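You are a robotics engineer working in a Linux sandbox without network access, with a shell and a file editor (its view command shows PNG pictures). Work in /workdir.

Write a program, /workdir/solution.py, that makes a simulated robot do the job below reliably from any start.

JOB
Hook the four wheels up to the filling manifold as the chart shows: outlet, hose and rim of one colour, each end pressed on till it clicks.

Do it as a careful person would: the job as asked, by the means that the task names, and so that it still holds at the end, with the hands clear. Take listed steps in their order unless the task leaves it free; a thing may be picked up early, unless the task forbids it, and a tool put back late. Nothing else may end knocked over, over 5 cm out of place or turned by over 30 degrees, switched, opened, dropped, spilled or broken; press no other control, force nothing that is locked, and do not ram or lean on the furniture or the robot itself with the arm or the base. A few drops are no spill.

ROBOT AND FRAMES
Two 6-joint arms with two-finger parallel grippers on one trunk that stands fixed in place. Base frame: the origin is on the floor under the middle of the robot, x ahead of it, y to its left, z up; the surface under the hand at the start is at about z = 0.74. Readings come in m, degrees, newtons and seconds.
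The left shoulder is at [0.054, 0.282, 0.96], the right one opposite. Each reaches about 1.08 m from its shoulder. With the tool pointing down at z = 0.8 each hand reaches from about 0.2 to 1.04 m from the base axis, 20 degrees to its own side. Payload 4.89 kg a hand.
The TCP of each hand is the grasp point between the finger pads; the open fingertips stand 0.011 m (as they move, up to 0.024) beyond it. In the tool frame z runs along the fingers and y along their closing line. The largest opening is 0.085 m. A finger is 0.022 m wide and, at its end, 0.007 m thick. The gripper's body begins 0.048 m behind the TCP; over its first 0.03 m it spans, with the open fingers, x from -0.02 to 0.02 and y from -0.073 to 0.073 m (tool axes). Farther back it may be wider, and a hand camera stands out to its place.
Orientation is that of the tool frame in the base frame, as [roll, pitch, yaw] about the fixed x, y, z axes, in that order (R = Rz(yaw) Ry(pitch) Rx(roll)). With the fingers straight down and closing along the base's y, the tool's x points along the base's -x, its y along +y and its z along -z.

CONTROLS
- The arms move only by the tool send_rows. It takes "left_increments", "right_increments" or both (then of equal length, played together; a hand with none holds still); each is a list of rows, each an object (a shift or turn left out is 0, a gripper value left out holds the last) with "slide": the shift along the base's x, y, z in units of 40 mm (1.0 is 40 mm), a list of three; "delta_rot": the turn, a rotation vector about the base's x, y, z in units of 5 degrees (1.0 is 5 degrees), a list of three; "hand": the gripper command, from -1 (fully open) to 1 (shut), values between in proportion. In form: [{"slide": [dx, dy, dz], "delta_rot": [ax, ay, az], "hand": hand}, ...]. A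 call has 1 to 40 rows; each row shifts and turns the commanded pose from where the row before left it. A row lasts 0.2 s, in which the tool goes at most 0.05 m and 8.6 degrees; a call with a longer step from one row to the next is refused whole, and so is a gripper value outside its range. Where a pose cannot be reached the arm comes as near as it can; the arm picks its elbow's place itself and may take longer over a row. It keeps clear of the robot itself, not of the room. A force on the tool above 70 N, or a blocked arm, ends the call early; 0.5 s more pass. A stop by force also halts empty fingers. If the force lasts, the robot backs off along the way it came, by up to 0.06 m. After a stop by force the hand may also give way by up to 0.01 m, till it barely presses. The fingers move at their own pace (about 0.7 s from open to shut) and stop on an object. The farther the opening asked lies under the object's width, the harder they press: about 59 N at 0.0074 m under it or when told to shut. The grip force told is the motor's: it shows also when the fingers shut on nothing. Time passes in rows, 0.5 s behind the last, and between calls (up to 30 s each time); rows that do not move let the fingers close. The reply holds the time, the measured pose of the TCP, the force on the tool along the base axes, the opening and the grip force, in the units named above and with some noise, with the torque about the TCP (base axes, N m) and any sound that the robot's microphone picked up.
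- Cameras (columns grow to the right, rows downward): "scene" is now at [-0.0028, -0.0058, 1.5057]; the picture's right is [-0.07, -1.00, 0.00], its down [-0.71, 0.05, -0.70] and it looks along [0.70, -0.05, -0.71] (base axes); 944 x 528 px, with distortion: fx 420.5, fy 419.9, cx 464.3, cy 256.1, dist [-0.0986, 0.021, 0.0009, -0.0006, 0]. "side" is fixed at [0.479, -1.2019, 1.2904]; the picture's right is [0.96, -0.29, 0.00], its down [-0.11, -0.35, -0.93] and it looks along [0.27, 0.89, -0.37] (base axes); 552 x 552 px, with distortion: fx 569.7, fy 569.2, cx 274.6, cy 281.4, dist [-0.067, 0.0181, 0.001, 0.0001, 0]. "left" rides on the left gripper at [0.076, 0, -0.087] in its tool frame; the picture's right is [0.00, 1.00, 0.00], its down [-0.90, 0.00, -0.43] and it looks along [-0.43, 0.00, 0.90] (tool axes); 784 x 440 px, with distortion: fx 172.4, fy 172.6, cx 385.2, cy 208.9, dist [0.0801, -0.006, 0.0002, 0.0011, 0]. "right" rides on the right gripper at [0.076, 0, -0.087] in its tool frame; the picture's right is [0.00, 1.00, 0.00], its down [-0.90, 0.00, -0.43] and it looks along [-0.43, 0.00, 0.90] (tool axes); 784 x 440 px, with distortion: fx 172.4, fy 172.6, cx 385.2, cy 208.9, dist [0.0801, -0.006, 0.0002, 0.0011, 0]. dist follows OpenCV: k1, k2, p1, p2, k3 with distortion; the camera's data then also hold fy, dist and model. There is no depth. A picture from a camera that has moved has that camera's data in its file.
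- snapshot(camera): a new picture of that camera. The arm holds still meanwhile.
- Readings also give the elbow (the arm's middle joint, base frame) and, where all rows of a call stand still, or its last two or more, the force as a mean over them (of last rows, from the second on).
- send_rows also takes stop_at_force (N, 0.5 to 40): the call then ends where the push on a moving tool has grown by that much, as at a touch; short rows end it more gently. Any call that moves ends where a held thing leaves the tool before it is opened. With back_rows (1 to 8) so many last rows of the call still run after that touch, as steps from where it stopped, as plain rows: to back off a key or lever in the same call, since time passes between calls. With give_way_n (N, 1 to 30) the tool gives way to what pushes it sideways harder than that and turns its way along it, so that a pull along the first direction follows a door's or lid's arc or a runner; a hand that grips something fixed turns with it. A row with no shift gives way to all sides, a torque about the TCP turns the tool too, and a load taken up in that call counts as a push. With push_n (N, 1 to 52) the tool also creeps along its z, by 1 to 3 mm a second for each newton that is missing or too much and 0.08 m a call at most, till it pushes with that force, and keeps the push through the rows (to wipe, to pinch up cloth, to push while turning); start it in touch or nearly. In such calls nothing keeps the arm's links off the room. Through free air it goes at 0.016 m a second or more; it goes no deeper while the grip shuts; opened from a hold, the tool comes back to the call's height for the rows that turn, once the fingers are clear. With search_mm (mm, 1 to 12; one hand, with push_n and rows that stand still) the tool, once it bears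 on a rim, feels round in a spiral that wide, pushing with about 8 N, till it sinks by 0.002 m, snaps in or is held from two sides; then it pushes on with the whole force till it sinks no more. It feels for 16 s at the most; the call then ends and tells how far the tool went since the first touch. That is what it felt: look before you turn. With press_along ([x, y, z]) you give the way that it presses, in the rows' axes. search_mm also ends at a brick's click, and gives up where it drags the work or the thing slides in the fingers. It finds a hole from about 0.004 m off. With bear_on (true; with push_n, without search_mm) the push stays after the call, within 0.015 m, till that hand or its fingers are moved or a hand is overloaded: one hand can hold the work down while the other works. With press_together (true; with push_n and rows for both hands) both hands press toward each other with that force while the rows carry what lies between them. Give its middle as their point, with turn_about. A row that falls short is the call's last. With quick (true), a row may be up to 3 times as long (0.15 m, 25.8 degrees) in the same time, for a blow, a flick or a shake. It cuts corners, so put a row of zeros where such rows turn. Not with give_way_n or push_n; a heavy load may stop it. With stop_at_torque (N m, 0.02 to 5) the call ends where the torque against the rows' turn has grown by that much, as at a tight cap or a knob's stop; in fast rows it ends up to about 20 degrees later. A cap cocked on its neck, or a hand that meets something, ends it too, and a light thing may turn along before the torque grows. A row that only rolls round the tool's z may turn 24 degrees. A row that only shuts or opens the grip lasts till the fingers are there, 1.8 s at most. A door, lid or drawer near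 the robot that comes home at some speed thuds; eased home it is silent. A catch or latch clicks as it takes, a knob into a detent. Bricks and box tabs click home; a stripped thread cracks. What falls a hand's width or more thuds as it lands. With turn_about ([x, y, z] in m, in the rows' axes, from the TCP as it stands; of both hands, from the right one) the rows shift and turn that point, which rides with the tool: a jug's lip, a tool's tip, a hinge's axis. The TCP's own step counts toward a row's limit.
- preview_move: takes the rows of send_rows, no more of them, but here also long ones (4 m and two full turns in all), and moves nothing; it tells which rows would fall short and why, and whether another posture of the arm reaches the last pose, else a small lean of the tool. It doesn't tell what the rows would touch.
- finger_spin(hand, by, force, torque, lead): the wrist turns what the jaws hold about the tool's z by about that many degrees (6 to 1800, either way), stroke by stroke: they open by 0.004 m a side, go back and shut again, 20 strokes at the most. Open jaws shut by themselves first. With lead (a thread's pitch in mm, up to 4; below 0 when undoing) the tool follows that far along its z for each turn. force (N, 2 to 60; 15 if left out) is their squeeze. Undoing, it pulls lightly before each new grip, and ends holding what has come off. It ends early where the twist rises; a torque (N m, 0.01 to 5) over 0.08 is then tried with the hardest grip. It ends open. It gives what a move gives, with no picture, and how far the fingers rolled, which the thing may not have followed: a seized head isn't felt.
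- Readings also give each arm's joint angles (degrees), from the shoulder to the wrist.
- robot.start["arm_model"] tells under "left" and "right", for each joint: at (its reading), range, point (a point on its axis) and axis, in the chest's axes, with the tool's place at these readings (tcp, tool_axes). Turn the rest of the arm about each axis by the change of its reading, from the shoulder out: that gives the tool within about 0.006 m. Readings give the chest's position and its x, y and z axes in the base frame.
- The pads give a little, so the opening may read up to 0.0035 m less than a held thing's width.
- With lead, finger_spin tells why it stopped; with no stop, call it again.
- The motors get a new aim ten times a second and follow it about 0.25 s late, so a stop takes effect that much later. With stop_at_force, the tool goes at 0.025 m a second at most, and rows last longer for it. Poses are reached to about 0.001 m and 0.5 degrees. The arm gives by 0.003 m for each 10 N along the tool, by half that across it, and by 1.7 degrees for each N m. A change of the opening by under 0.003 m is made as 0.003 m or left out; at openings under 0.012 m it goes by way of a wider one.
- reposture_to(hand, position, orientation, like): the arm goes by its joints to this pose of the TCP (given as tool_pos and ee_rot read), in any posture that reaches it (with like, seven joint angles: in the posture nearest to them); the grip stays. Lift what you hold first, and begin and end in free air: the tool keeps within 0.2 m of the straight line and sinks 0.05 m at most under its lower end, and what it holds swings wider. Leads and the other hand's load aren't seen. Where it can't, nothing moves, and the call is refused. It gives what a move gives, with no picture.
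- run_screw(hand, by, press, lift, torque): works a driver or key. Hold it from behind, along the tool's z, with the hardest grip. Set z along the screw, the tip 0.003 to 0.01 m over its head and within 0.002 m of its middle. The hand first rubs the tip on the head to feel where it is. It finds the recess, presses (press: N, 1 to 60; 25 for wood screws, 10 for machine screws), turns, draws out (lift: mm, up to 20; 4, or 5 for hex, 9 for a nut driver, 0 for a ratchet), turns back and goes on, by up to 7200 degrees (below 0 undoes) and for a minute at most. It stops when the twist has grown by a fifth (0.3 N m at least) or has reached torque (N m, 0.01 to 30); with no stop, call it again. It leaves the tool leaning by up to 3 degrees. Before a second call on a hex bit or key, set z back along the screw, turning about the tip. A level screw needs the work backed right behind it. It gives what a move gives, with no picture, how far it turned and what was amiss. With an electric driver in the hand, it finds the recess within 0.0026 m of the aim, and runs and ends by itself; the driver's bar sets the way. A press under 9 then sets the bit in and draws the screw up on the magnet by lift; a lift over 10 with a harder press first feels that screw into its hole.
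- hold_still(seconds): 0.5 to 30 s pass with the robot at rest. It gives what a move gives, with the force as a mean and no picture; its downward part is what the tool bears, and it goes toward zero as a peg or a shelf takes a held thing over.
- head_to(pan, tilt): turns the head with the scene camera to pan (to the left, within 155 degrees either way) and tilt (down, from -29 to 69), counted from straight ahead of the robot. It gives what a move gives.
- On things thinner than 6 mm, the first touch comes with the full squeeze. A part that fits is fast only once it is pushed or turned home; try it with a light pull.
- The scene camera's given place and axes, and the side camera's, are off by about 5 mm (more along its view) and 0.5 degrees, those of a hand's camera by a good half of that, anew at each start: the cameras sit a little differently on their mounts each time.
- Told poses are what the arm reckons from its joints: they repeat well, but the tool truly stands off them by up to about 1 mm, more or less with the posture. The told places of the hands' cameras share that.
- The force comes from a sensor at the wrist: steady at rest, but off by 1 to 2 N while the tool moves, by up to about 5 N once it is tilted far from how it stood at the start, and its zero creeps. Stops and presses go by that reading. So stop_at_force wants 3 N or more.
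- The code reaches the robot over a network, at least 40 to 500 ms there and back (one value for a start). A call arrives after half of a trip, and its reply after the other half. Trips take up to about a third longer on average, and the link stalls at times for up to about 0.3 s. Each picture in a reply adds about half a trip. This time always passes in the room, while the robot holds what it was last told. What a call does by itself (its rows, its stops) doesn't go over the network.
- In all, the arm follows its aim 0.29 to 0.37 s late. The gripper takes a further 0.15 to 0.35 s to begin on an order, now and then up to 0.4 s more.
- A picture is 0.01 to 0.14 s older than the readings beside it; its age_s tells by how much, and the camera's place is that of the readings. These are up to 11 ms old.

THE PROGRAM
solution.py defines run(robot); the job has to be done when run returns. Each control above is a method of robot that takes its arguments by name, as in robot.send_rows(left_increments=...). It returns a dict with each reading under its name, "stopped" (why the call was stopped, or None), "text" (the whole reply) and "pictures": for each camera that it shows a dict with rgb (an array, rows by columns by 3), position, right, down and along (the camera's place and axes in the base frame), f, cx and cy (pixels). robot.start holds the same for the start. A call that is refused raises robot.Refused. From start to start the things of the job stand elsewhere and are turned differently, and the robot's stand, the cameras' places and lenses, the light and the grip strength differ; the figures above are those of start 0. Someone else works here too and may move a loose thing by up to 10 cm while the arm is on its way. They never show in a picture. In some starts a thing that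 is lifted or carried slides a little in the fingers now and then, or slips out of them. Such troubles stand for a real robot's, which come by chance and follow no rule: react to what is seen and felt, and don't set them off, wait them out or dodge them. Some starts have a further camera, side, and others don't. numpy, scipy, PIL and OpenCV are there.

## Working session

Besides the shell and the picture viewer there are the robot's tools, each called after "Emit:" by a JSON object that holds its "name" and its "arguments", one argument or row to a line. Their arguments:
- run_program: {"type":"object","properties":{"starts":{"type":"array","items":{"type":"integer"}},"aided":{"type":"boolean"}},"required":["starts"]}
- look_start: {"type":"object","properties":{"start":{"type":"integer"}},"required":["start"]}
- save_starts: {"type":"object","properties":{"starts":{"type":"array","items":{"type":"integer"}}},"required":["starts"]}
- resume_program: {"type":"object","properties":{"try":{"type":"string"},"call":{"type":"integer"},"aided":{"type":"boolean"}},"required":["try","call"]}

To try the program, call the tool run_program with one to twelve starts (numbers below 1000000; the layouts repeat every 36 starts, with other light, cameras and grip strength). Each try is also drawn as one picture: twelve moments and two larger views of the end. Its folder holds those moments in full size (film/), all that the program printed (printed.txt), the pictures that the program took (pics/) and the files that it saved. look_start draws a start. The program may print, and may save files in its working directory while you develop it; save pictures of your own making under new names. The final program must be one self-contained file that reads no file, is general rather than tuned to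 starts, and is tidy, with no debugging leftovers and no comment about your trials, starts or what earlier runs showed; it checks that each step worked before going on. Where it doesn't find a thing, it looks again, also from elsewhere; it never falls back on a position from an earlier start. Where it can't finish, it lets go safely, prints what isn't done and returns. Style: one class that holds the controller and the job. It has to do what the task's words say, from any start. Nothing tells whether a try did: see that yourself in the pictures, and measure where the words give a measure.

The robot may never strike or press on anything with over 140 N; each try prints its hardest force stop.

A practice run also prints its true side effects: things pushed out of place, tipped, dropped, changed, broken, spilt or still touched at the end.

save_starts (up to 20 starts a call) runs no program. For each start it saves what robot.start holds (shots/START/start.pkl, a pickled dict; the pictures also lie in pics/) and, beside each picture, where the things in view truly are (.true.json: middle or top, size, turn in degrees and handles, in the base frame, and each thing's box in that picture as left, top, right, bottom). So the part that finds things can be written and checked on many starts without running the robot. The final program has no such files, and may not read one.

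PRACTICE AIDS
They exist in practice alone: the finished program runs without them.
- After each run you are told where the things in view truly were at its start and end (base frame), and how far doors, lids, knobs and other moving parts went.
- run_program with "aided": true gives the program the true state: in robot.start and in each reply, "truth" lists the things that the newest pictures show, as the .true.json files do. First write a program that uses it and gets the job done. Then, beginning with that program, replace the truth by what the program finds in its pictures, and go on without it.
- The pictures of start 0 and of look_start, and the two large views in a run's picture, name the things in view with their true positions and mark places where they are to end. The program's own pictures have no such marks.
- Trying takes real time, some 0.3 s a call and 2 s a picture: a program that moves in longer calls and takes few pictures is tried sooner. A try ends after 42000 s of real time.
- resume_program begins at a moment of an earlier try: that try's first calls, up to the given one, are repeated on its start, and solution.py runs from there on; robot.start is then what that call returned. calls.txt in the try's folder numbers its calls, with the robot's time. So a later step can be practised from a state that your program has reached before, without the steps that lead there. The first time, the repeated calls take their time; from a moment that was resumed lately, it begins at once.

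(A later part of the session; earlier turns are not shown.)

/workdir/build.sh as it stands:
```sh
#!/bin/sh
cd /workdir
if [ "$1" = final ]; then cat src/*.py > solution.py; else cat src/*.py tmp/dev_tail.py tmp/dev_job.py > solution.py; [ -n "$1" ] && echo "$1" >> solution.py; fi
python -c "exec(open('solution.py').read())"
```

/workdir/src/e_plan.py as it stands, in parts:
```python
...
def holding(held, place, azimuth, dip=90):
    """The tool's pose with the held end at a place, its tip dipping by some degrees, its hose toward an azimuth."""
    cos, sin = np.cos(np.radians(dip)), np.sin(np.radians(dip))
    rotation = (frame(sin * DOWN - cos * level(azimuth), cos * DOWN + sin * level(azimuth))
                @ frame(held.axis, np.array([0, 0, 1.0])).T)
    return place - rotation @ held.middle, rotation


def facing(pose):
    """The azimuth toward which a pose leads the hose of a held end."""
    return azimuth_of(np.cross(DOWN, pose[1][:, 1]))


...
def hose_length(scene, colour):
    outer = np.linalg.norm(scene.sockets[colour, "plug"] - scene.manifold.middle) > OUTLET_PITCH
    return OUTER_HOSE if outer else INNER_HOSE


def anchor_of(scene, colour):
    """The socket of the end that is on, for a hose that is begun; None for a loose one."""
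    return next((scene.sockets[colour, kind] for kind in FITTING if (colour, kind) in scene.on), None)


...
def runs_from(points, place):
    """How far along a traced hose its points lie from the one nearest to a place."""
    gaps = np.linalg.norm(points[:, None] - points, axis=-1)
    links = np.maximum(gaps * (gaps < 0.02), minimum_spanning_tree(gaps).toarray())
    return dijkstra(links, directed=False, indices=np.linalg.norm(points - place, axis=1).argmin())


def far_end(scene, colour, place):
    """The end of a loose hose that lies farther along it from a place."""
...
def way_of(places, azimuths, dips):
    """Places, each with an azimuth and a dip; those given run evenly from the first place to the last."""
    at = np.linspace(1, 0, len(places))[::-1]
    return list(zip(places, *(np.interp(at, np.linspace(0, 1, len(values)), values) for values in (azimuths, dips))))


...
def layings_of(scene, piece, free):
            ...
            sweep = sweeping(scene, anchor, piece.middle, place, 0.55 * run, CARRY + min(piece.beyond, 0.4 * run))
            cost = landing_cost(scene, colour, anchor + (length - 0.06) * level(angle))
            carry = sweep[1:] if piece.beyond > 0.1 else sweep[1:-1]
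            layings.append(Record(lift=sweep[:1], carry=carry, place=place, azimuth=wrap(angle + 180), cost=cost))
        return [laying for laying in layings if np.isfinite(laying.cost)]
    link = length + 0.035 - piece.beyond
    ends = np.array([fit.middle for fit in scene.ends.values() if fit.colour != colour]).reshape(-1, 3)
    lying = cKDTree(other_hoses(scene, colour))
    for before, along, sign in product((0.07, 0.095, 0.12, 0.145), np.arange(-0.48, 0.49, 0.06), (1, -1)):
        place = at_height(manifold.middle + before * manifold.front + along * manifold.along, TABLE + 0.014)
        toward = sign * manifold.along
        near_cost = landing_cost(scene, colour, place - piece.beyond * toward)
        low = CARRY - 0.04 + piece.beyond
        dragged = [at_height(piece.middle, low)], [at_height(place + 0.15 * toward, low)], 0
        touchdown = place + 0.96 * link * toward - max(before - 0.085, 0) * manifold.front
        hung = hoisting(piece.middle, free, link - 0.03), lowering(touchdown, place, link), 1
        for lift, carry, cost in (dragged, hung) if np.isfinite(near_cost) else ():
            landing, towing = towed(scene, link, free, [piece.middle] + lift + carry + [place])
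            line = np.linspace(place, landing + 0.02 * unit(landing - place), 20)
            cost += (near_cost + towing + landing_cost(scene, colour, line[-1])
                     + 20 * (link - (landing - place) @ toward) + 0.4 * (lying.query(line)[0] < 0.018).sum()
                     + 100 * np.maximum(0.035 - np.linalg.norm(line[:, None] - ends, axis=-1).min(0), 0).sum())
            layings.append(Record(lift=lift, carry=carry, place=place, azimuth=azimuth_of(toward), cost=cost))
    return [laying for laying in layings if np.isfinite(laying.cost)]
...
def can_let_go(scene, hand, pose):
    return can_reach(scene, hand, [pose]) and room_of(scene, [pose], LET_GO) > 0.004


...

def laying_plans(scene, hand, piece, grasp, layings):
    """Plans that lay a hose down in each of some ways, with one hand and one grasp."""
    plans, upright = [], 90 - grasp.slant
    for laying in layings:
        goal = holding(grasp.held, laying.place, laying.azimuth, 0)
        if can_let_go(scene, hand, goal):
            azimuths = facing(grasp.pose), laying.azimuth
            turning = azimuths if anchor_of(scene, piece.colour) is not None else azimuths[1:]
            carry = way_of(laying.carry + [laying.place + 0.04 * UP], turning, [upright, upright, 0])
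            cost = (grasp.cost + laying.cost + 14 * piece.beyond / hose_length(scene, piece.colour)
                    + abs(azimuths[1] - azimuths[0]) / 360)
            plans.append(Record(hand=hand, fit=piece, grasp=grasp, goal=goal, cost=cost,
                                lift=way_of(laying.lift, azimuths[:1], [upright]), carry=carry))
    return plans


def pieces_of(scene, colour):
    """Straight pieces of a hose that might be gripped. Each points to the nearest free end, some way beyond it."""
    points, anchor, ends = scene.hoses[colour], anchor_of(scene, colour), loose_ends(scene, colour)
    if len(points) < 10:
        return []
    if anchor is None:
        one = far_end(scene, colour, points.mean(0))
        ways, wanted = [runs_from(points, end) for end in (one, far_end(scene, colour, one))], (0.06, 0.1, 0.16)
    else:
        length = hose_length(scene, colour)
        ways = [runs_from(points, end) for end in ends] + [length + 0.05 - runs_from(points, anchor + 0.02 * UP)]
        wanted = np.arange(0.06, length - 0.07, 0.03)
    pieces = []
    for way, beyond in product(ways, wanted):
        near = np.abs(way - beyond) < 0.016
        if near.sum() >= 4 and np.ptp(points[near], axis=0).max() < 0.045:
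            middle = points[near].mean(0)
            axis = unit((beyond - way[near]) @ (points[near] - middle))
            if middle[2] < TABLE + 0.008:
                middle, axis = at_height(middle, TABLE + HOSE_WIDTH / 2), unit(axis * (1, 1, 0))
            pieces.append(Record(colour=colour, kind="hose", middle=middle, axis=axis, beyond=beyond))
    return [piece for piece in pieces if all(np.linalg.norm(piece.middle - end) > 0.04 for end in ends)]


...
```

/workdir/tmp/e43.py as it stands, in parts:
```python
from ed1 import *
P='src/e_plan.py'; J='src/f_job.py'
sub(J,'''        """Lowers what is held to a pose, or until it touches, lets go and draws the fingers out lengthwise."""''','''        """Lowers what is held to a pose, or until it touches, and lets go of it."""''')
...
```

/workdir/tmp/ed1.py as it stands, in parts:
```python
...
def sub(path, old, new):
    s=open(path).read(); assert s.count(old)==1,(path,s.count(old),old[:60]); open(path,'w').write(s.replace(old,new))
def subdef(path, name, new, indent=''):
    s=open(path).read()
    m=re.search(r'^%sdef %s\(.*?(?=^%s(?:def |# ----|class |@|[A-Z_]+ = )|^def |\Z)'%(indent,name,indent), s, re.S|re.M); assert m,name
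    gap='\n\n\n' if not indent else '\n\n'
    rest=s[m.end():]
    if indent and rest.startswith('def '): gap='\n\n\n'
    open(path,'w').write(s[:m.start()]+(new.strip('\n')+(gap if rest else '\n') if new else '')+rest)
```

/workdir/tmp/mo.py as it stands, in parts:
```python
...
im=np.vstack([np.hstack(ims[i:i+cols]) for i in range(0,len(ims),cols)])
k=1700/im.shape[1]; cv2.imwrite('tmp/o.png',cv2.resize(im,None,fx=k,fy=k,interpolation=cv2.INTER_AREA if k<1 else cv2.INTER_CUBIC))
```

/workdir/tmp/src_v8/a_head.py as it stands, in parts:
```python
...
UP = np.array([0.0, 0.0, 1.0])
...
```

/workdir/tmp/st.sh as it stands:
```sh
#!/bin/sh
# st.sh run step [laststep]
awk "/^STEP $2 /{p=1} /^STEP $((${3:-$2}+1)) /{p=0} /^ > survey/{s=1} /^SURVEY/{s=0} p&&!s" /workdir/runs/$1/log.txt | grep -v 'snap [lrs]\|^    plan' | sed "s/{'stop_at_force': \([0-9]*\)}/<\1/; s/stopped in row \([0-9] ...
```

```bash
cd /workdir && grep -H '^STEP 1\|plan \|^TAKE\|^CARRY' runs/038_*/log.txt | cut -c10-210 | sed 's/.log.txt//'; tmp/st.sh 038_start168 1 | head -20; python - <<'E'
import cv2,glob,numpy as np
ims=[]
for r in (156,150,134,120,114,98,111,168):
    im=cv2.imread(sorted(glob.glob('runs/038_start%d/film/*.png'%r))[-1]); h,w=im.shape[:2]
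    im=cv2.resize(im[int(.3*h):int(.75*h),int(.2*w):int(.9*w)],(850,306)); cv2.putText(im,str(r),(5,25),0,0.8,(0,0,0),2); ims.append(im)
cv2.imwrite('tmp/o.png',np.vstack([np.hstack(ims[i:i+2]) for i in range(0,8,2)]))
E
```

```text
start111:    plan 5.6s green shift right green hose cost 8.6 | grasp c0.7 slant 90 open 0.036 az 91 at [ 0.71 -0.19  0.74] beyond 0.06 | hang True to [ 0.73 -0.02  0.78] az -89
start111:STEP 1 right green hose cost 8.6 | grasp c0.7 slant 90 open 0.036 az 91 at [ 0.71 -0.19  0.74] beyond 0.06 | hang True to [ 0.73 -0.02  0.78] az -89
start111:TAKE [-0.0048  0.      0.0219] [ 1. -0. -0.] m0.00 0.0051
start111:CARRY True
start114:    plan 6.4s red shift right red hose cost 8.5 | grasp c0.0 slant 90 open 0.036 az -175 at [ 0.87 -0.01  0.82] beyond 0.16 | hang True to [ 0.71 -0.23  0.77] az -90
start114:STEP 1 right red hose cost 8.5 | grasp c0.0 slant 90 open 0.036 az -175 at [ 0.87 -0.01  0.82] beyond 0.16 | hang True to [ 0.71 -0.23  0.77] az -90
start114:TAKE [-0.0049  0.      0.0123] [ 1. -0. -0.] m0.00 0.0056
start114:CARRY True
start120:    plan 3.7s red shift right red hose cost 9.6 | grasp c0.1 slant 90 open 0.036 az -56 at [ 0.68 -0.25  0.76] beyond 0.06 | hang True to [ 0.66 -0.49  0.77] az 90
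start120:STEP 1 right red hose cost 9.6 | grasp c0.1 slant 90 open 0.036 az -56 at [ 0.68 -0.25  0.76] beyond 0.06 | hang True to [ 0.66 -0.49  0.77] az 90
start120:TAKE [-0.005   0.      0.0166] [ 1.  0. -0.] m0.00 0.0056
start120:CARRY True
start134:    plan 3.6s green shift right green hose cost 12.2 | grasp c2.8 slant 65 open 0.036 az 7 at [ 0.72 -0.29  0.75] beyond 0.06 | hang True to [ 0.66 -0.22  0.78] az -89
start134:STEP 1 right green hose cost 12.2 | grasp c2.8 slant 65 open 0.036 az 7 at [ 0.72 -0.29  0.75] beyond 0.06 | hang True to [ 0.66 -0.22  0.78] az -89
start134:TAKE [-0.0058  0.      0.0215] [0.91 0.   0.42] m0.00 0.0056
start134:CARRY True
start138:    plan 1.4s blue chuck right blue chuck cost 7.2 | grasp c0.1 slant 45 open 0.036 az 98 at [ 0.77 -0.41  0.75] | seat az 100 c0.0 | hang True land [ 0.72 -0.01]
start138:    plan 2.4s blue plug right blue plug cost 24.7 | grasp c22.7 slant 45 open 0.027 az -84 at [ 0.73 -0.07  0.75] | seat az -70 c0.0 | hang False land [ 0.74 -0.24]
start138:    plan 1.5s yellow chuck left yellow chuck cost 5.9 | grasp c0.4 slant 45 open 0.036 az 97 at [0.74 0.1  0.75] | seat az -100 c0.0 | hang True land [ 0.7  -0.02]
start138:    plan 1.6s yellow plug left yellow plug cost 5.2 | grasp c0.1 slant 45 open 0.036 az -85 at [0.7  0.44 0.75] | seat az 70 c0.0 | hang True land [0.71 0.23]
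start138:    plan 5.3s blue shift right blue hose cost 3.5 | grasp c0.7 slant 90 open 0.036 az 93 at [ 0.76 -0.36  0.74] beyond 0.06 | hang False to [ 0.73 -0.49  0.78] az 90
start138:    plan 6.0s green shift right green hose cost 4.0 | grasp c0.4 slant 90 open 0.036 az -143 at [0.75 0.03 0.78] beyond 0.06 | hang False to [0.7  0.12 0.77] az -90
start138:    plan 4.4s yellow shift left yellow hose cost 3.7 | grasp c0.7 slant 90 open 0.036 az -82 at [0.71 0.39 0.74] beyond 0.06 | hang False to [0.73 0.48 0.78] az -90
start138:STEP 1 left yellow plug cost 5.2 | grasp c0.1 slant 45 open 0.036 az -85 at [0.7  0.44 0.75] | seat az 70 c0.0 | hang True land [0.71 0.23]
start138:TAKE [-0.0062  0.      0.0181] [ 0.71 -0.    0.71] m0.00 0.0179
start138:CARRY True
start150:    plan 6.0s red shift left red hose cost 9.0 | grasp c0.0 slant 90 open 0.036 az -177 at [ 0.87 -0.01  0.82] beyond 0.16 | hang True to [0.68 0.12 0.77] az 91
start150:STEP 1 left red hose cost 9.0 | grasp c0.0 slant 90 open 0.036 az -177 at [ 0.87 -0.01  0.82] beyond 0.16 | hang True to [0.68 0.12 0.77] az 91
start150:TAKE [-0.0048  0.      0.012 ] [ 1.  0. -0.] m0.00 0.0052
start150:CARRY True
start156:    plan 3.8s red shift right red hose cost 9.6 | grasp c0.1 slant 90 open 0.036 az -55 at [ 0.68 -0.25  0.76] beyond 0.06 | hang True to [ 0.65 -0.48  0.77] az 90
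start156:STEP 1 right red hose cost 9.6 | grasp c0.1 slant 90 open 0.036 az -55 at [ 0.68 -0.25  0.76] beyond 0.06 | hang True to [ 0.65 -0.48  0.77] az 90
start156:TAKE [-0.0044  0.      0.0167] [ 1. -0.  0.] m0.00 0.0056
start156:CARRY True
start168:    plan 4.2s red shift right red hose cost 21.7 | grasp c6.7 slant 65 open 0.036 az -71 at [0.7  0.25 0.74] beyond 0.16 | hang True to [ 0.68 -0.01  0.78] az -89
start168:    plan 0.6s red chuck None
start168:    plan 2.7s red plug left red plug cost 15.8 | grasp c8.2 slant 45 open 0.027 az -82 at [0.68 0.39 0.75] | seat az 70 c0.0 | hang True land [0.77 0.45]
start168:    plan 1.3s blue chuck right blue chuck cost 7.1 | grasp c0.1 slant 45 open 0.036 az 92 at [ 0.74 -0.44  0.75] | seat az 100 c0.0 | hang True land [ 0.71 -0.02]
start168:    plan 1.6s blue plug right blue plug cost 2.7 | grasp c0.1 slant 45 open 0.036 az -90 at [ 0.73 -0.1   0.75] | seat az -70 c0.0 | hang False land [ 0.73 -0.23]
start168:    plan 7.0s yellow shift right yellow hose cost 7.4 | grasp c4.2 slant 90 open 0.027 az 90 at [0.72 0.08 0.74] beyond 0.06 | hang False to [ 0.69 -0.49  0.78] az 91
start168:STEP 1 right red hose cost 21.7 | grasp c6.7 slant 65 open 0.036 az -71 at [0.7  0.25 0.74] beyond 0.16 | hang True to [ 0.68 -0.01  0.78] az -89
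start168:TAKE None 0.0356
start98:    plan 2.9s green shift right green hose cost 11.5 | grasp c2.2 slant 65 open 0.036 az -0 at [ 0.77 -0.29  0.75] beyond 0.10 | hang True to [ 0.68 -0.28  0.78] az -89
start98:STEP 1 right green hose cost 11.5 | grasp c2.2 slant 65 open 0.036 az -0 at [ 0.77 -0.29  0.75] beyond 0.10 | hang True to [ 0.68 -0.28  0.78] az -89
start98:TAKE [-0.0061  0.      0.0233] [0.91 0.   0.42] m0.00 0.0056
start98:CARRY True
STEP 1 right red hose cost 21.7 | grasp c6.7 slant 65 open 0.036 az -71 at [0.7  0.25 0.74] beyond 0.16 | hang True to [ 0.68 -0.01  0.78] az -89
 > lay_anew
 > take
   #14 r t71 34  [0.6902, 0.2301, 1.0206] F [0.1, 0.7, 0.6] w 0.0356  
   #15 r t80 7 <6 [0.7027, 0.2439, 0.8222] F [-0.6, 0.5, 0.0] w 0.0356  
   #16 r t82 2 <6 [0.7024, 0.2447, 0.7894] F [0.5, 0.6, 0.3] w 0.0356  
   #17 r t85 8 <7 [0.7033, 0.2453, 0.7711] F [-0.2, 0.3, 5.8] w 0.036  
   #18 r t87 5  [0.702, 0.2451, 0.8197] F [-0.2, 0.8, -0.4] w 0.0356  
TAKE None 0.0356
LAID
 > withdraw
   #19 r t96 7 <5 [0.6875, 0.2306, 1.0196] F [-0.5, 0.6, -0.1] w 0.0356  
   #20 r t101 21  [0.6796, -0.2195, 1.0195] F [-0.7, -0.2, -0.1] w 0.0356  
SURVEY True on  {'red hose': 1}
    end red plug [0.6756 0.3949 0.7492] [-0.13  0.99 -0.  ] m0.17 centre [0.675 0.401 0.749] ([0.675, 0.404, 0.749], 90)
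    end red chuck [0.9388 0.0525 0.7914] [ 0.96 -0.28 -0.02] m0.31 centre [0.94  0.052 0.791] ([0.94, 0.054, 0.791], 88)
    end green plug [0.6908 0.1005 0.7492] [ 0.3   0.95 -0.  ] m0.19 centre [0.693 0.107 0.749] ([0.692, 0.108, 0.749], 90)
    end green chuck [ 0.6461 -0.3722  0.7492] [-0.06 -1.   -0.  ] m0.26 centre [ 0.646 -0.373  0.749] ([0.645, -0.373, 0.749], 90)
    end blue plug [ 0.7284 -0.1011  0.7492] [-0.01  1.   -0.  ] m0.17 centre [ 0.728 -0.095  0.749] ([0.728, -0.093, 0.749], 90)
    end blue chuck [ 0.7362 -0.4428  0.7492] [ 0.03 -1.   -0.  ] m0.25 centre [ 0.736 -0.444  0.749] ([0.736, -0.443, 0.749], 90)
```

View /workdir/tmp/o.png

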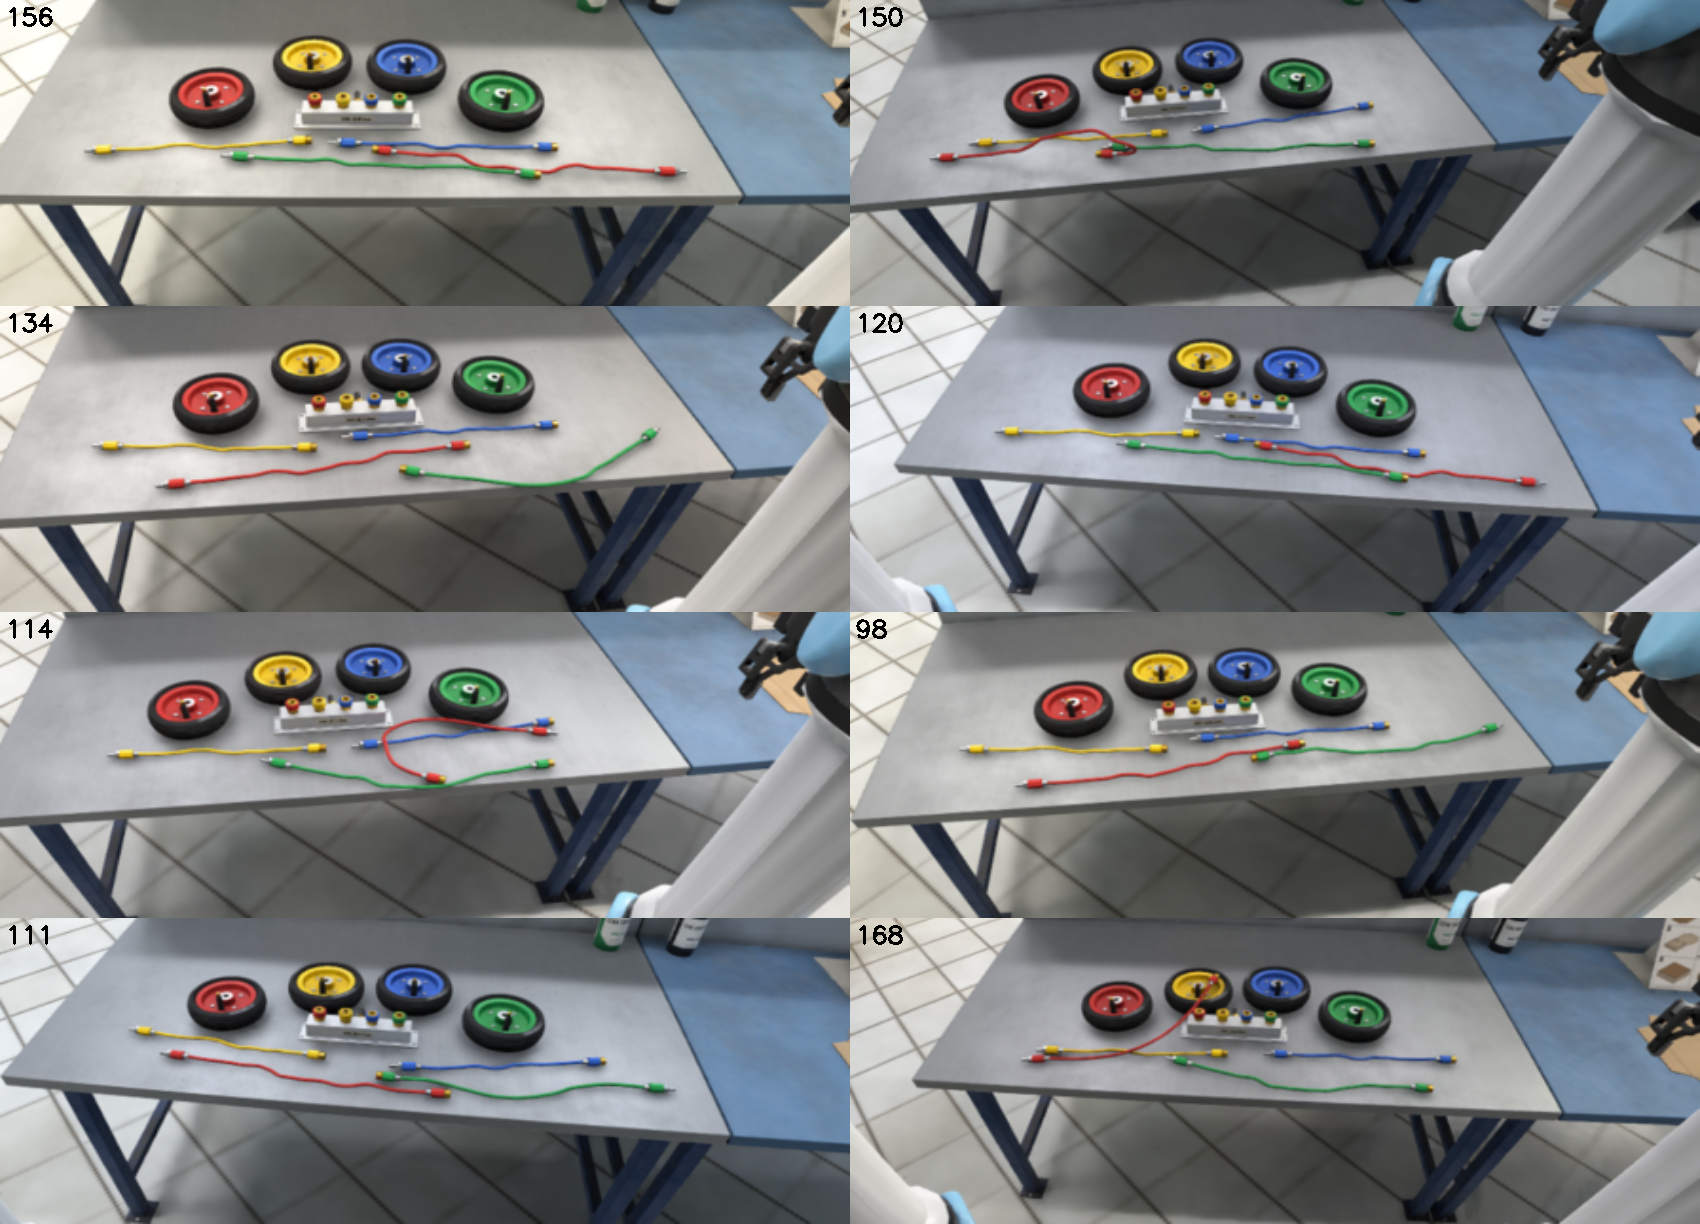

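```bash
cd /workdir && PYTHONPATH=tmp python - <<'E'
from ed1 import *
p='src/e_plan.py'
sub(p,'''product((0.07, 0.095, 0.12, 0.145), np''','''product((0.07, 0.095, 0.12), np''')
sub(p,'''        touchdown = place + 0.96 * link * toward - max(before - 0.085, 0) * manifold.front
''','''        touchdown = place + (link + 0.08 - piece.beyond / 2) * toward - max(before - 0.09, 0) * manifold.front
''')
subdef(p,'laying_plans','''def laying_plans(scene, hand, piece, grasp, layings):
    """Plans that lay a hose down in each of some ways, with one hand and one grasp.

    The more of a loose hose stands out beyond the hand, the more that part is raised, so that it does not fold under.
    """
    plans, upright, loose = [], 90 - grasp.slant, anchor_of(scene, piece.colour) is None
    raised = np.clip(400 * (piece.beyond - 0.06), 0, grasp.slant - 45) if loose else 0
    for laying in layings:
        goal = holding(grasp.held, laying.place, laying.azimuth, -raised / 3)
        if can_let_go(scene, hand, goal):
            azimuths = facing(grasp.pose), laying.azimuth
            carry = way_of(laying.carry + [laying.place + 0.04 * UP], azimuths[1:] if loose else azimuths,
                           [upright, upright - raised, -raised])
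            cost = (grasp.cost + laying.cost + 14 * piece.beyond / hose_length(scene, piece.colour)
                    + abs(azimuths[1] - azimuths[0]) / 360)
            plans.append(Record(hand=hand, fit=piece, grasp=grasp, goal=goal, cost=cost,
                                lift=way_of(laying.lift, azimuths[:1], [upright]), carry=carry))
    return plans
''','')
sub(p,'''    if anchor is None:
        one = far_end(scene, colour, points.mean(0))
        ways, wanted = [runs_from(points, end) for end in (one, far_end(scene, colour, one))], (0.06, 0.1, 0.16)
    else:
        length = hose_length(scene, colour)
        ways = [runs_from(points, end) for end in ends] + [length + 0.05 - runs_from(points, anchor + 0.02 * UP)]
        wanted = np.arange(0.06, length - 0.07, 0.03)
    pieces = []
    for way, beyond in product(ways, wanted):
''','''    length, pieces = hose_length(scene, colour), []
    if anchor is None:
        one = far_end(scene, colour, points.mean(0))
        ways = [runs_from(points, end) for end in (one, far_end(scene, colour, one))]
    else:
        ways = [runs_from(points, end) for end in ends] + [length + 0.05 - runs_from(points, anchor + 0.02 * UP)]
    for way, beyond in product(ways, np.arange(0.06, 0.52 * length if anchor is None else length - 0.07, 0.03)):
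''')
E
./build.sh "WheelHookUp.MOST_STEPS=1"; timeout 550 python tmp/rq.py shift runs/036_start{156:1,150:1,168:1,134:1,138:1,147:3,43:9,139:10} runs/038_start*:1
```

```text
036:156 1 right red hose cost 9.3 | grasp c0.1  beyond 0.06 | hang True to [ 0.68 -0.11  0.77] az -90 
        -> right red hose cost 7.1 | grasp c0.1  beyond 0.06 | hang True to [ 0.68 -0.48  0.77] az 90 5.7s
036:150 1 right red hose cost 8.8 | grasp c0.0  beyond 0.16 | hang True to [ 0.71 -0.23  0.77] az -89 
        -> right red hose cost 8.6 | grasp c0.1  beyond 0.15 | hang True to [ 0.71 -0.23  0.77] az -89 9.8s
036:168 1 left red hose cost 9.0 | grasp c0.0  beyond 0.16 | hang True to [0.68 0.17 0.77] az 91 
        -> right red hose cost 10.3 | grasp c2.0  beyond 0.15 | hang False to [ 0.68 -0.36  0.77] az 91 7.7s
036:134 1 right green hose cost 11.6 | grasp c1.4  beyond 0.06 | hang True to [ 0.69 -0.58  0.78] az 91 
        -> right green hose cost 9.6 | grasp c2.0  beyond 0.12 | hang True to [ 0.68 -0.29  0.78] az -89 4.0s
036:138 1 right green hose cost 5.8 | grasp c0.3  beyond 0.10 | hang True to [ 0.71 -0.12  0.77] az -90 
        -> right green hose cost 4.8 | grasp c0.4  beyond 0.09 | hang True to [ 0.68 -0.06  0.77] az -90 8.5s
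036:147 3 right green hose cost 8.4 | grasp c0.7  beyond 0.06 | hang True to [ 0.75 -0.02  0.78] az -90 
        -> left green hose cost 7.3 | grasp c0.1  beyond 0.15 | hang False to [0.73 0.22 0.77] az -90 10.7s
036:43 9 right blue hose cost 7.4 | grasp c0.7  beyond 0.10 | hang True to [ 0.73 -0.29  0.78] az -89 
        -> right blue hose cost 7.9 | grasp c0.7  beyond 0.12 | hang True to [ 0.73 -0.3   0.78] az -89 1.5s
036:139 10 right blue hose cost 7.6 | grasp c0.7  beyond 0.16 | hang True to [ 0.71 -0.35  0.78] az -90 
        -> right blue hose cost 8.8 | grasp c0.7  beyond 0.15 | hang True to [ 0.71 -0.35  0.78] az -90 1.5sTraceback (most recent call last):
  File "/workdir/tmp/rq.py", line 9, in <module>
    for blk in open(run+'/log.txt').read().split('\nSTEP ')[1:]:
               ~~~~^^^^^^^^^^^^^^^^
FileNotFoundError: [Errno 2] No such file or directory: 'runs/038_start*/log.txt'
```

Emit:
{"name": "run_program", "arguments": {
  "starts": [156,150,168,134,114,132,147],
  "aided": true
}}

```text
start 156: the program ran to its end; ended at 197 s after 39 calls; force stops 0; side effects: none; picture: runs/039_start156/film.png
truly, at the start (base frame, m): red filling hose middle [0.806, -0.327, 0.764]; red hose plug middle [0.656, -0.202, 0.755], turned 24.0 degrees; red valve chuck middle [0.877, -0.226, 0.798], turned -153.0 degrees; green filling hose middle [0.676, -0.044, 0.744]; green hose plug middle [0.692, 0.205, 0.749], turned 173.0 degrees; green valve chuck middle [0.648, -0.284, 0.749], turned 138.0 degrees; yellow filling hose middle [0.723, 0.272, 0.745]; yellow hose plug middle [0.707, 0.45, 0.749], turned -168.0 degrees; yellow valve chuck middle [0.734, 0.101, 0.749], turned -172.0 degrees; blue filling hose middle [0.724,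 -0.157, 0.745]; blue hose plug middle [0.728, 0.022, 0.749], turned -173.0 degrees; blue valve chuck middle [0.717, -0.329, 0.749], turned -179.0 degrees; green-rimmed wheel middle [0.837, -0.268, 0.779], turned -90.0 degrees; red-rimmed wheel middle [0.845, 0.272, 0.779], turned -90.0 degrees
truly, at the end (base frame, m): red filling hose middle [0.687, -0.288, 0.749]; red hose plug middle [0.679, -0.537, 0.749], turned 178.0 degrees; red valve chuck middle [0.693, -0.046, 0.749], turned 1.0 degrees; green filling hose middle [0.676, -0.044, 0.744]; green hose plug middle [0.692, 0.205, 0.749], turned 176.0 degrees; green valve chuck middle [0.648, -0.284, 0.749], turned 170.0 degrees; yellow filling hose middle [0.723, 0.272, 0.745]; yellow hose plug middle [0.707, 0.45, 0.749], turned -168.0 degrees; yellow valve chuck middle [0.734, 0.101, 0.749], turned -172.0 degrees; blue filling hose middle [0.724, -0.157, 0.745]; blue hose plug middle [0.728, 0.022, 0.749], turned -173.0 degrees; blue valve chuck middle [0.717, -0.329, 0.749], turned 178.0 degrees
Not done: these hose ends are not clicked on: red plug, red chuck, yellow plug, yellow chuck, green plug, green chuck, blue plug, blue chuck

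start 150: the program ran to its end; ended at 219 s after 48 calls; force stops 0; side effects: none; picture: runs/039_start150/film.png
truly, at the start (base frame, m): red filling hose middle [0.84, 0.032, 0.789]; red hose plug middle [0.688, 0.171, 0.749], turned -160.0 degrees; green filling hose middle [0.658, -0.173, 0.744]; green hose plug middle [0.688, 0.074, 0.749], turned -175.0 degrees; green valve chuck middle [0.632, -0.412, 0.749], turned -178.0 degrees; yellow filling hose middle [0.731, 0.162, 0.745]; yellow hose plug middle [0.738, 0.341, 0.749], turned -178.0 degrees; yellow valve chuck middle [0.719, -0.009, 0.749], turned 176.0 degrees; blue filling hose middle [0.736, -0.284, 0.745]; blue hose plug middle [0.719, -0.106, 0.749], turned -166.0 degrees; blue valve chuck middle [0.75, -0.455, 0.749], turned -169.0 degrees; green-rimmed wheel middle [0.835, -0.325, 0.779], turned -89.0 degrees; red-rimmed wheel middle [0.846, 0.227, 0.779], turned -90.0 degrees; blue-rimmed wheel middle [0.95, -0.148, 0.779], turned -90.0 degrees
truly, at the end (base frame, m): red filling hose middle [0.57, 0.22, 0.737]; red hose plug middle [0.693, 0.396, 0.749], turned 124.0 degrees; red valve chuck middle [0.653, 0.077, 0.749], turned 85.0 degrees; green filling hose middle [0.658, -0.173, 0.744]; green hose plug middle [0.688, 0.074, 0.749], turned 173.0 degrees; green valve chuck middle [0.632, -0.412, 0.749], turned 174.0 degrees; yellow filling hose middle [0.731, 0.162, 0.745]; yellow hose plug middle [0.738, 0.341, 0.749], turned 177.0 degrees; yellow valve chuck middle [0.719, -0.009, 0.749], turned 177.0 degrees; blue filling hose middle [0.736, -0.284, 0.745]; blue hose plug middle [0.719, -0.106, 0.749], turned -166.0 degrees; blue valve chuck middle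 [0.75, -0.455, 0.749], turned -169.0 degrees
Not done: these hose ends are not clicked on: red plug, red chuck, yellow plug, yellow chuck, green plug, green chuck, blue plug, blue chuck

start 168: the program ran to its end; ended at 168 s after 38 calls; force stops 0; side effects: none; picture: runs/039_start168/film.png
truly, at the start (base frame, m): red filling hose middle [0.759, 0.185, 0.768]; red hose plug middle [0.675, 0.404, 0.749], turned -171.0 degrees; red valve chuck middle [0.94, 0.054, 0.791], turned 72.0 degrees; green filling hose middle [0.649, -0.134, 0.744]; green hose plug middle [0.692, 0.108, 0.749], turned 171.0 degrees; green valve chuck middle [0.645, -0.373, 0.749], turned -179.0 degrees; yellow filling hose middle [0.715, 0.203, 0.745]; yellow hose plug middle [0.705, 0.382, 0.749], turned -170.0 degrees; yellow valve chuck middle [0.72, 0.032, 0.749], turned -174.0 degrees; blue filling hose middle [0.734, -0.272, 0.745]; blue hose plug middle [0.728, -0.093, 0.749], turned -170.0 degrees; blue valve chuck middle [0.736, -0.443, 0.749], turned -173.0 degrees; green-rimmed wheel middle [0.855, -0.265, 0.779], turned -90.0 degrees; red-rimmed wheel middle [0.855, 0.265, 0.779], turned -90.0 degrees; blue-rimmed wheel middle [0.948, -0.095, 0.779], turned -90.0 degrees
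truly, at the end (base frame, m): red filling hose middle [0.68, -0.277, 0.801]; red hose plug middle [0.672, -0.047, 0.749], turned 4.0 degrees; red valve chuck middle [0.687, -0.384, 0.758], turned 56.0 degrees; green filling hose middle [0.651, -0.133, 0.744]; green hose plug middle [0.693, 0.111, 0.749], turned 162.0 degrees; green valve chuck middle [0.645, -0.373, 0.749], turned 176.0 degrees; yellow filling hose middle [0.715, 0.203, 0.745]; yellow hose plug middle [0.705, 0.382, 0.749], turned -178.0 degrees; yellow valve chuck middle [0.72, 0.032, 0.749], turned -174.0 degrees; blue filling hose middle [0.734, -0.272, 0.745]; blue hose plug middle [0.728, -0.093, 0.749], turned -170.0 degrees; blue valve chuck middle [0.736, -0.443, 0.749], turned -173.0 degrees
Not done: these hose ends are not clicked on: red plug, red chuck, yellow plug, yellow chuck, green plug, green chuck, blue plug, blue chuck

start 134: the program ran to its end; ended at 220 s after 48 calls; force stops 0; side effects: none; picture: runs/039_start134/film.png
truly, at the start (base frame, m): red filling hose middle [0.674, -0.016, 0.744]; red hose plug middle [0.652, 0.232, 0.749], turned -179.0 degrees; red valve chuck middle [0.71, -0.256, 0.749], turned -175.0 degrees; green filling hose middle [0.911, -0.316, 0.746]; green hose plug middle [1.127, -0.428, 0.749], turned 55.0 degrees; green valve chuck middle [0.678, -0.294, 0.75], turned -170.0 degrees; yellow filling hose middle [0.745, 0.176, 0.745]; yellow hose plug middle [0.762, 0.354, 0.749], turned -178.0 degrees; yellow valve chuck middle [0.726, 0.006, 0.749], turned 178.0 degrees; blue filling hose middle [0.751, -0.267, 0.745]; blue hose plug middle [0.747, -0.088, 0.749], turned -176.0 degrees; blue valve chuck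 middle [0.748, -0.439, 0.749], turned -177.0 degrees; green-rimmed wheel middle [0.868, -0.367, 0.779], turned -90.0 degrees; red-rimmed wheel middle [0.855, 0.165, 0.779], turned -90.0 degrees
truly, at the end (base frame, m): red filling hose middle [0.674, -0.016, 0.744]; red hose plug middle [0.652, 0.232, 0.749], turned -179.0 degrees; red valve chuck middle [0.71, -0.256, 0.749], turned -173.0 degrees; green filling hose middle [0.708, -0.414, 0.749]; green hose plug middle [0.681, -0.168, 0.749], turned 1.0 degrees; green valve chuck middle [0.716, -0.654, 0.749], turned 176.0 degrees; yellow filling hose middle [0.745, 0.176, 0.745]; yellow hose plug middle [0.762, 0.354, 0.749], turned -178.0 degrees; yellow valve chuck middle [0.726, 0.006, 0.749], turned 178.0 degrees; blue filling hose middle [0.751, -0.267, 0.745]; blue hose plug middle [0.747, -0.088, 0.749], turned -180.0 degrees; blue valve chuck middle [0.748, -0.439, 0.749], turned -180.0 degrees
Not done: these hose ends are not clicked on: red plug, red chuck, yellow plug, yellow chuck, green plug, green chuck, blue plug, blue chuck

start 114: the program ran to its end; ended at 216 s after 48 calls; force stops 0; side effects: none; picture: runs/039_start114/film.png
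truly, at the start (base frame, m): red filling hose middle [0.84, 0.032, 0.789]; red hose plug middle [0.688, 0.171, 0.749], turned -160.0 degrees; green filling hose middle [0.658, -0.173, 0.744]; green hose plug middle [0.688, 0.074, 0.749], turned -175.0 degrees; green valve chuck middle [0.632, -0.412, 0.749], turned -178.0 degrees; yellow filling hose middle [0.731, 0.162, 0.745]; yellow hose plug middle [0.738, 0.341, 0.749], turned -178.0 degrees; yellow valve chuck middle [0.719, -0.009, 0.749], turned 176.0 degrees; blue filling hose middle [0.736, -0.284, 0.745]; blue hose plug middle [0.719, -0.106, 0.749], turned -166.0 degrees; blue valve chuck middle [0.75, -0.455, 0.749], turned -169.0 degrees; red-rimmed wheel middle [0.846, 0.227, 0.779], turned -90.0 degrees; green-rimmed wheel middle [0.835, -0.325, 0.779], turned -89.0 degrees
truly, at the end (base frame, m): red filling hose middle [0.576, 0.229, 0.736]; red hose plug middle [0.694, 0.415, 0.749], turned 131.0 degrees; red valve chuck middle [0.655, 0.091, 0.749], turned 95.0 degrees; green filling hose middle [0.658, -0.172, 0.744]; green hose plug middle [0.69, 0.075, 0.749], turned 172.0 degrees; green valve chuck middle [0.632, -0.412, 0.749], turned 174.0 degrees; yellow filling hose middle [0.731, 0.162, 0.745]; yellow hose plug middle [0.738, 0.341, 0.749], turned 177.0 degrees; yellow valve chuck middle [0.719, -0.009, 0.749], turned 177.0 degrees; blue filling hose middle [0.736, -0.284, 0.745]; blue hose plug middle [0.719, -0.106, 0.749], turned -166.0 degrees; blue valve chuck middle [0.75, -0.455, 0.749], turned -169.0 degrees
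Not done: these hose ends are not clicked on: red plug, red chuck, yellow plug, yellow chuck, green plug, green chuck, blue plug, blue chuck

start 132: the program ran to its end; ended at 227 s after 48 calls; force stops 0; side effects: none; picture: runs/039_start132/film.png
truly, at the start (base frame, m): red filling hose middle [0.759, 0.185, 0.768]; red hose plug middle [0.675, 0.404, 0.749], turned -171.0 degrees; red valve chuck middle [0.94, 0.054, 0.791], turned 72.0 degrees; green filling hose middle [0.649, -0.134, 0.744]; green hose plug middle [0.692, 0.108, 0.749], turned 171.0 degrees; green valve chuck middle [0.645, -0.373, 0.749], turned -179.0 degrees; yellow filling hose middle [0.715, 0.203, 0.745]; yellow hose plug middle [0.705, 0.382, 0.749], turned -170.0 degrees; yellow valve chuck middle [0.72, 0.032, 0.749], turned -174.0 degrees; blue filling hose middle [0.734, -0.272, 0.745]; blue hose plug middle [0.728, -0.093, 0.749], turned -170.0 degrees; blue valve chuck middle [0.736, -0.443, 0.749], turned -173.0 degrees; green-rimmed wheel middle [0.855, -0.265, 0.779], turned -90.0 degrees; red-rimmed wheel middle [0.855, 0.265, 0.779], turned -90.0 degrees; blue-rimmed wheel middle [0.948, -0.095, 0.779], turned -90.0 degrees
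truly, at the end (base frame, m): red filling hose middle [0.619, -0.184, 0.755]; red hose plug middle [0.742, 0.015, 0.749], turned -36.0 degrees; red valve chuck middle [0.658, -0.346, 0.756], turned -116.0 degrees; green filling hose middle [0.648, -0.134, 0.744]; green hose plug middle [0.692, 0.108, 0.749], turned 164.0 degrees; green valve chuck middle [0.646, -0.373, 0.749], turned 90.0 degrees; yellow filling hose middle [0.715, 0.203, 0.745]; yellow hose plug middle [0.705, 0.382, 0.749], turned -177.0 degrees; yellow valve chuck middle [0.72, 0.032, 0.749], turned -179.0 degrees; blue filling hose middle [0.734, -0.272, 0.745]; blue hose plug middle [0.728, -0.093, 0.749], turned -179.0 degrees; blue valve chuck middle [0.736, -0.443, 0.749], turned -173.0 degrees
Not done: these hose ends are not clicked on: red plug, red chuck, yellow plug, yellow chuck, green plug, green chuck, blue plug, blue chuck

start 147: the program ran to its end; ended at 182 s after 55 calls; force stops 0; side effects: none; picture: runs/039_start147/film.png
truly, at the start (base frame, m): red filling hose middle [0.715, 0.186, 0.744]; red hose plug middle [0.743, 0.433, 0.749], turned -179.0 degrees; red valve chuck middle [0.693, -0.055, 0.749], turned -178.0 degrees; green filling hose middle [0.759, -0.024, 0.762]; green hose plug middle [0.929, 0.085, 0.756], turned 98.0 degrees; green valve chuck middle [0.707, -0.241, 0.749], turned -20.0 degrees; yellow filling hose middle [0.792, 0.345, 0.745]; yellow hose plug middle [0.808, 0.523, 0.749], turned -178.0 degrees; yellow valve chuck middle [0.773, 0.175, 0.749], turned 178.0 degrees; blue filling hose middle [0.79, -0.171, 0.745]; blue hose plug middle [0.761, 0.006, 0.749], turned -162.0 degrees; blue valve chuck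 middle [0.814, -0.341, 0.749], turned -166.0 degrees; green-rimmed wheel middle [0.902, -0.176, 0.779], turned -88.0 degrees; red-rimmed wheel middle [0.904, 0.375, 0.779], turned -91.0 degrees
truly, at the end (base frame, m): red filling hose middle [0.715, 0.186, 0.744]; red hose plug middle [0.743, 0.433, 0.749], turned -179.0 degrees; red valve chuck middle [0.693, -0.055, 0.749], turned -178.0 degrees; green filling hose middle [0.759, -0.024, 0.761]; green hose plug middle [0.929, 0.085, 0.756], turned 99.0 degrees; green valve chuck middle [0.707, -0.241, 0.749], turned 178.0 degrees; yellow filling hose middle [0.792, 0.345, 0.745]; yellow hose plug middle [0.808, 0.523, 0.749], turned -178.0 degrees; yellow valve chuck middle [0.773, 0.175, 0.749], turned 178.0 degrees; blue filling hose middle [0.819, -0.032, 0.863]; blue hose plug middle [0.85, 0.075, 0.822], turned -100.0 degrees; blue valve chuck middle [0.767, -0.14, 0.761], turned -93.0 degrees
Not done: these hose ends are not clicked on: red plug, red chuck, yellow plug, yellow chuck, green plug, green chuck, blue chuck
```

```bash
cd /workdir && cat > tmp/ends.py <<'E'
import cv2,glob,numpy as np,sys
ims=[]
for r in sys.argv[1:]:
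    im=cv2.imread(sorted(glob.glob(r+'/film/*.png'))[-1]); h,w=im.shape[:2]
    im=cv2.resize(im[int(.25*h):int(.7*h),int(.2*w):int(.9*w)],(850,306)); cv2.putText(im,r[5:],(5,25),0,0.8,(0,0,0),2); ims.append(im)
if len(ims)%2: ims.append(0*im)
cv2.imwrite('tmp/o.png',np.vstack([np.hstack(ims[i:i+2]) for i in range(0,len(ims),2)]))
E
python tmp/ends.py runs/039_*; grep -H '^STEP 1\|^TAKE N\|^CARRY F' runs/039_*/log.txt | cut -c10-210 | sed 's/.log.txt//'
```

```text
start114:STEP 1 left red hose cost 8.4 | grasp c0.0 slant 90 open 0.036 az -169 at [ 0.88 -0.01  0.82] beyond 0.15 | hang True to [0.68 0.13 0.77] az 90
start132:STEP 1 left red hose cost 11.0 | grasp c0.3 slant 90 open 0.036 az 143 at [0.78 0.11 0.79] beyond 0.18 | hang True to [ 0.68 -0.3   0.77] az 90
start134:STEP 1 right green hose cost 9.8 | grasp c2.0 slant 65 open 0.036 az 145 at [ 1.04 -0.36  0.74] beyond 0.12 | hang True to [ 0.68 -0.29  0.78] az -89
start147:STEP 1 left blue plug cost 2.9 | grasp c1.5 slant 65 open 0.036 az -82 at [ 0.76 -0.    0.75] | seat az -100 c0.5 | hang False land [ 0.77 -0.13]
start150:STEP 1 left red hose cost 8.8 | grasp c0.0 slant 90 open 0.036 az -170 at [ 0.88 -0.01  0.82] beyond 0.15 | hang True to [0.68 0.13 0.77] az 91
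start156:STEP 1 right red hose cost 7.1 | grasp c0.1 slant 90 open 0.036 az -53 at [ 0.68 -0.25  0.76] beyond 0.06 | hang True to [ 0.68 -0.48  0.77] az 90
start168:STEP 1 right red hose cost 10.3 | grasp c2.0 slant 65 open 0.036 az 139 at [0.78 0.11 0.78] beyond 0.15 | hang False to [ 0.68 -0.36  0.77] az 91
```

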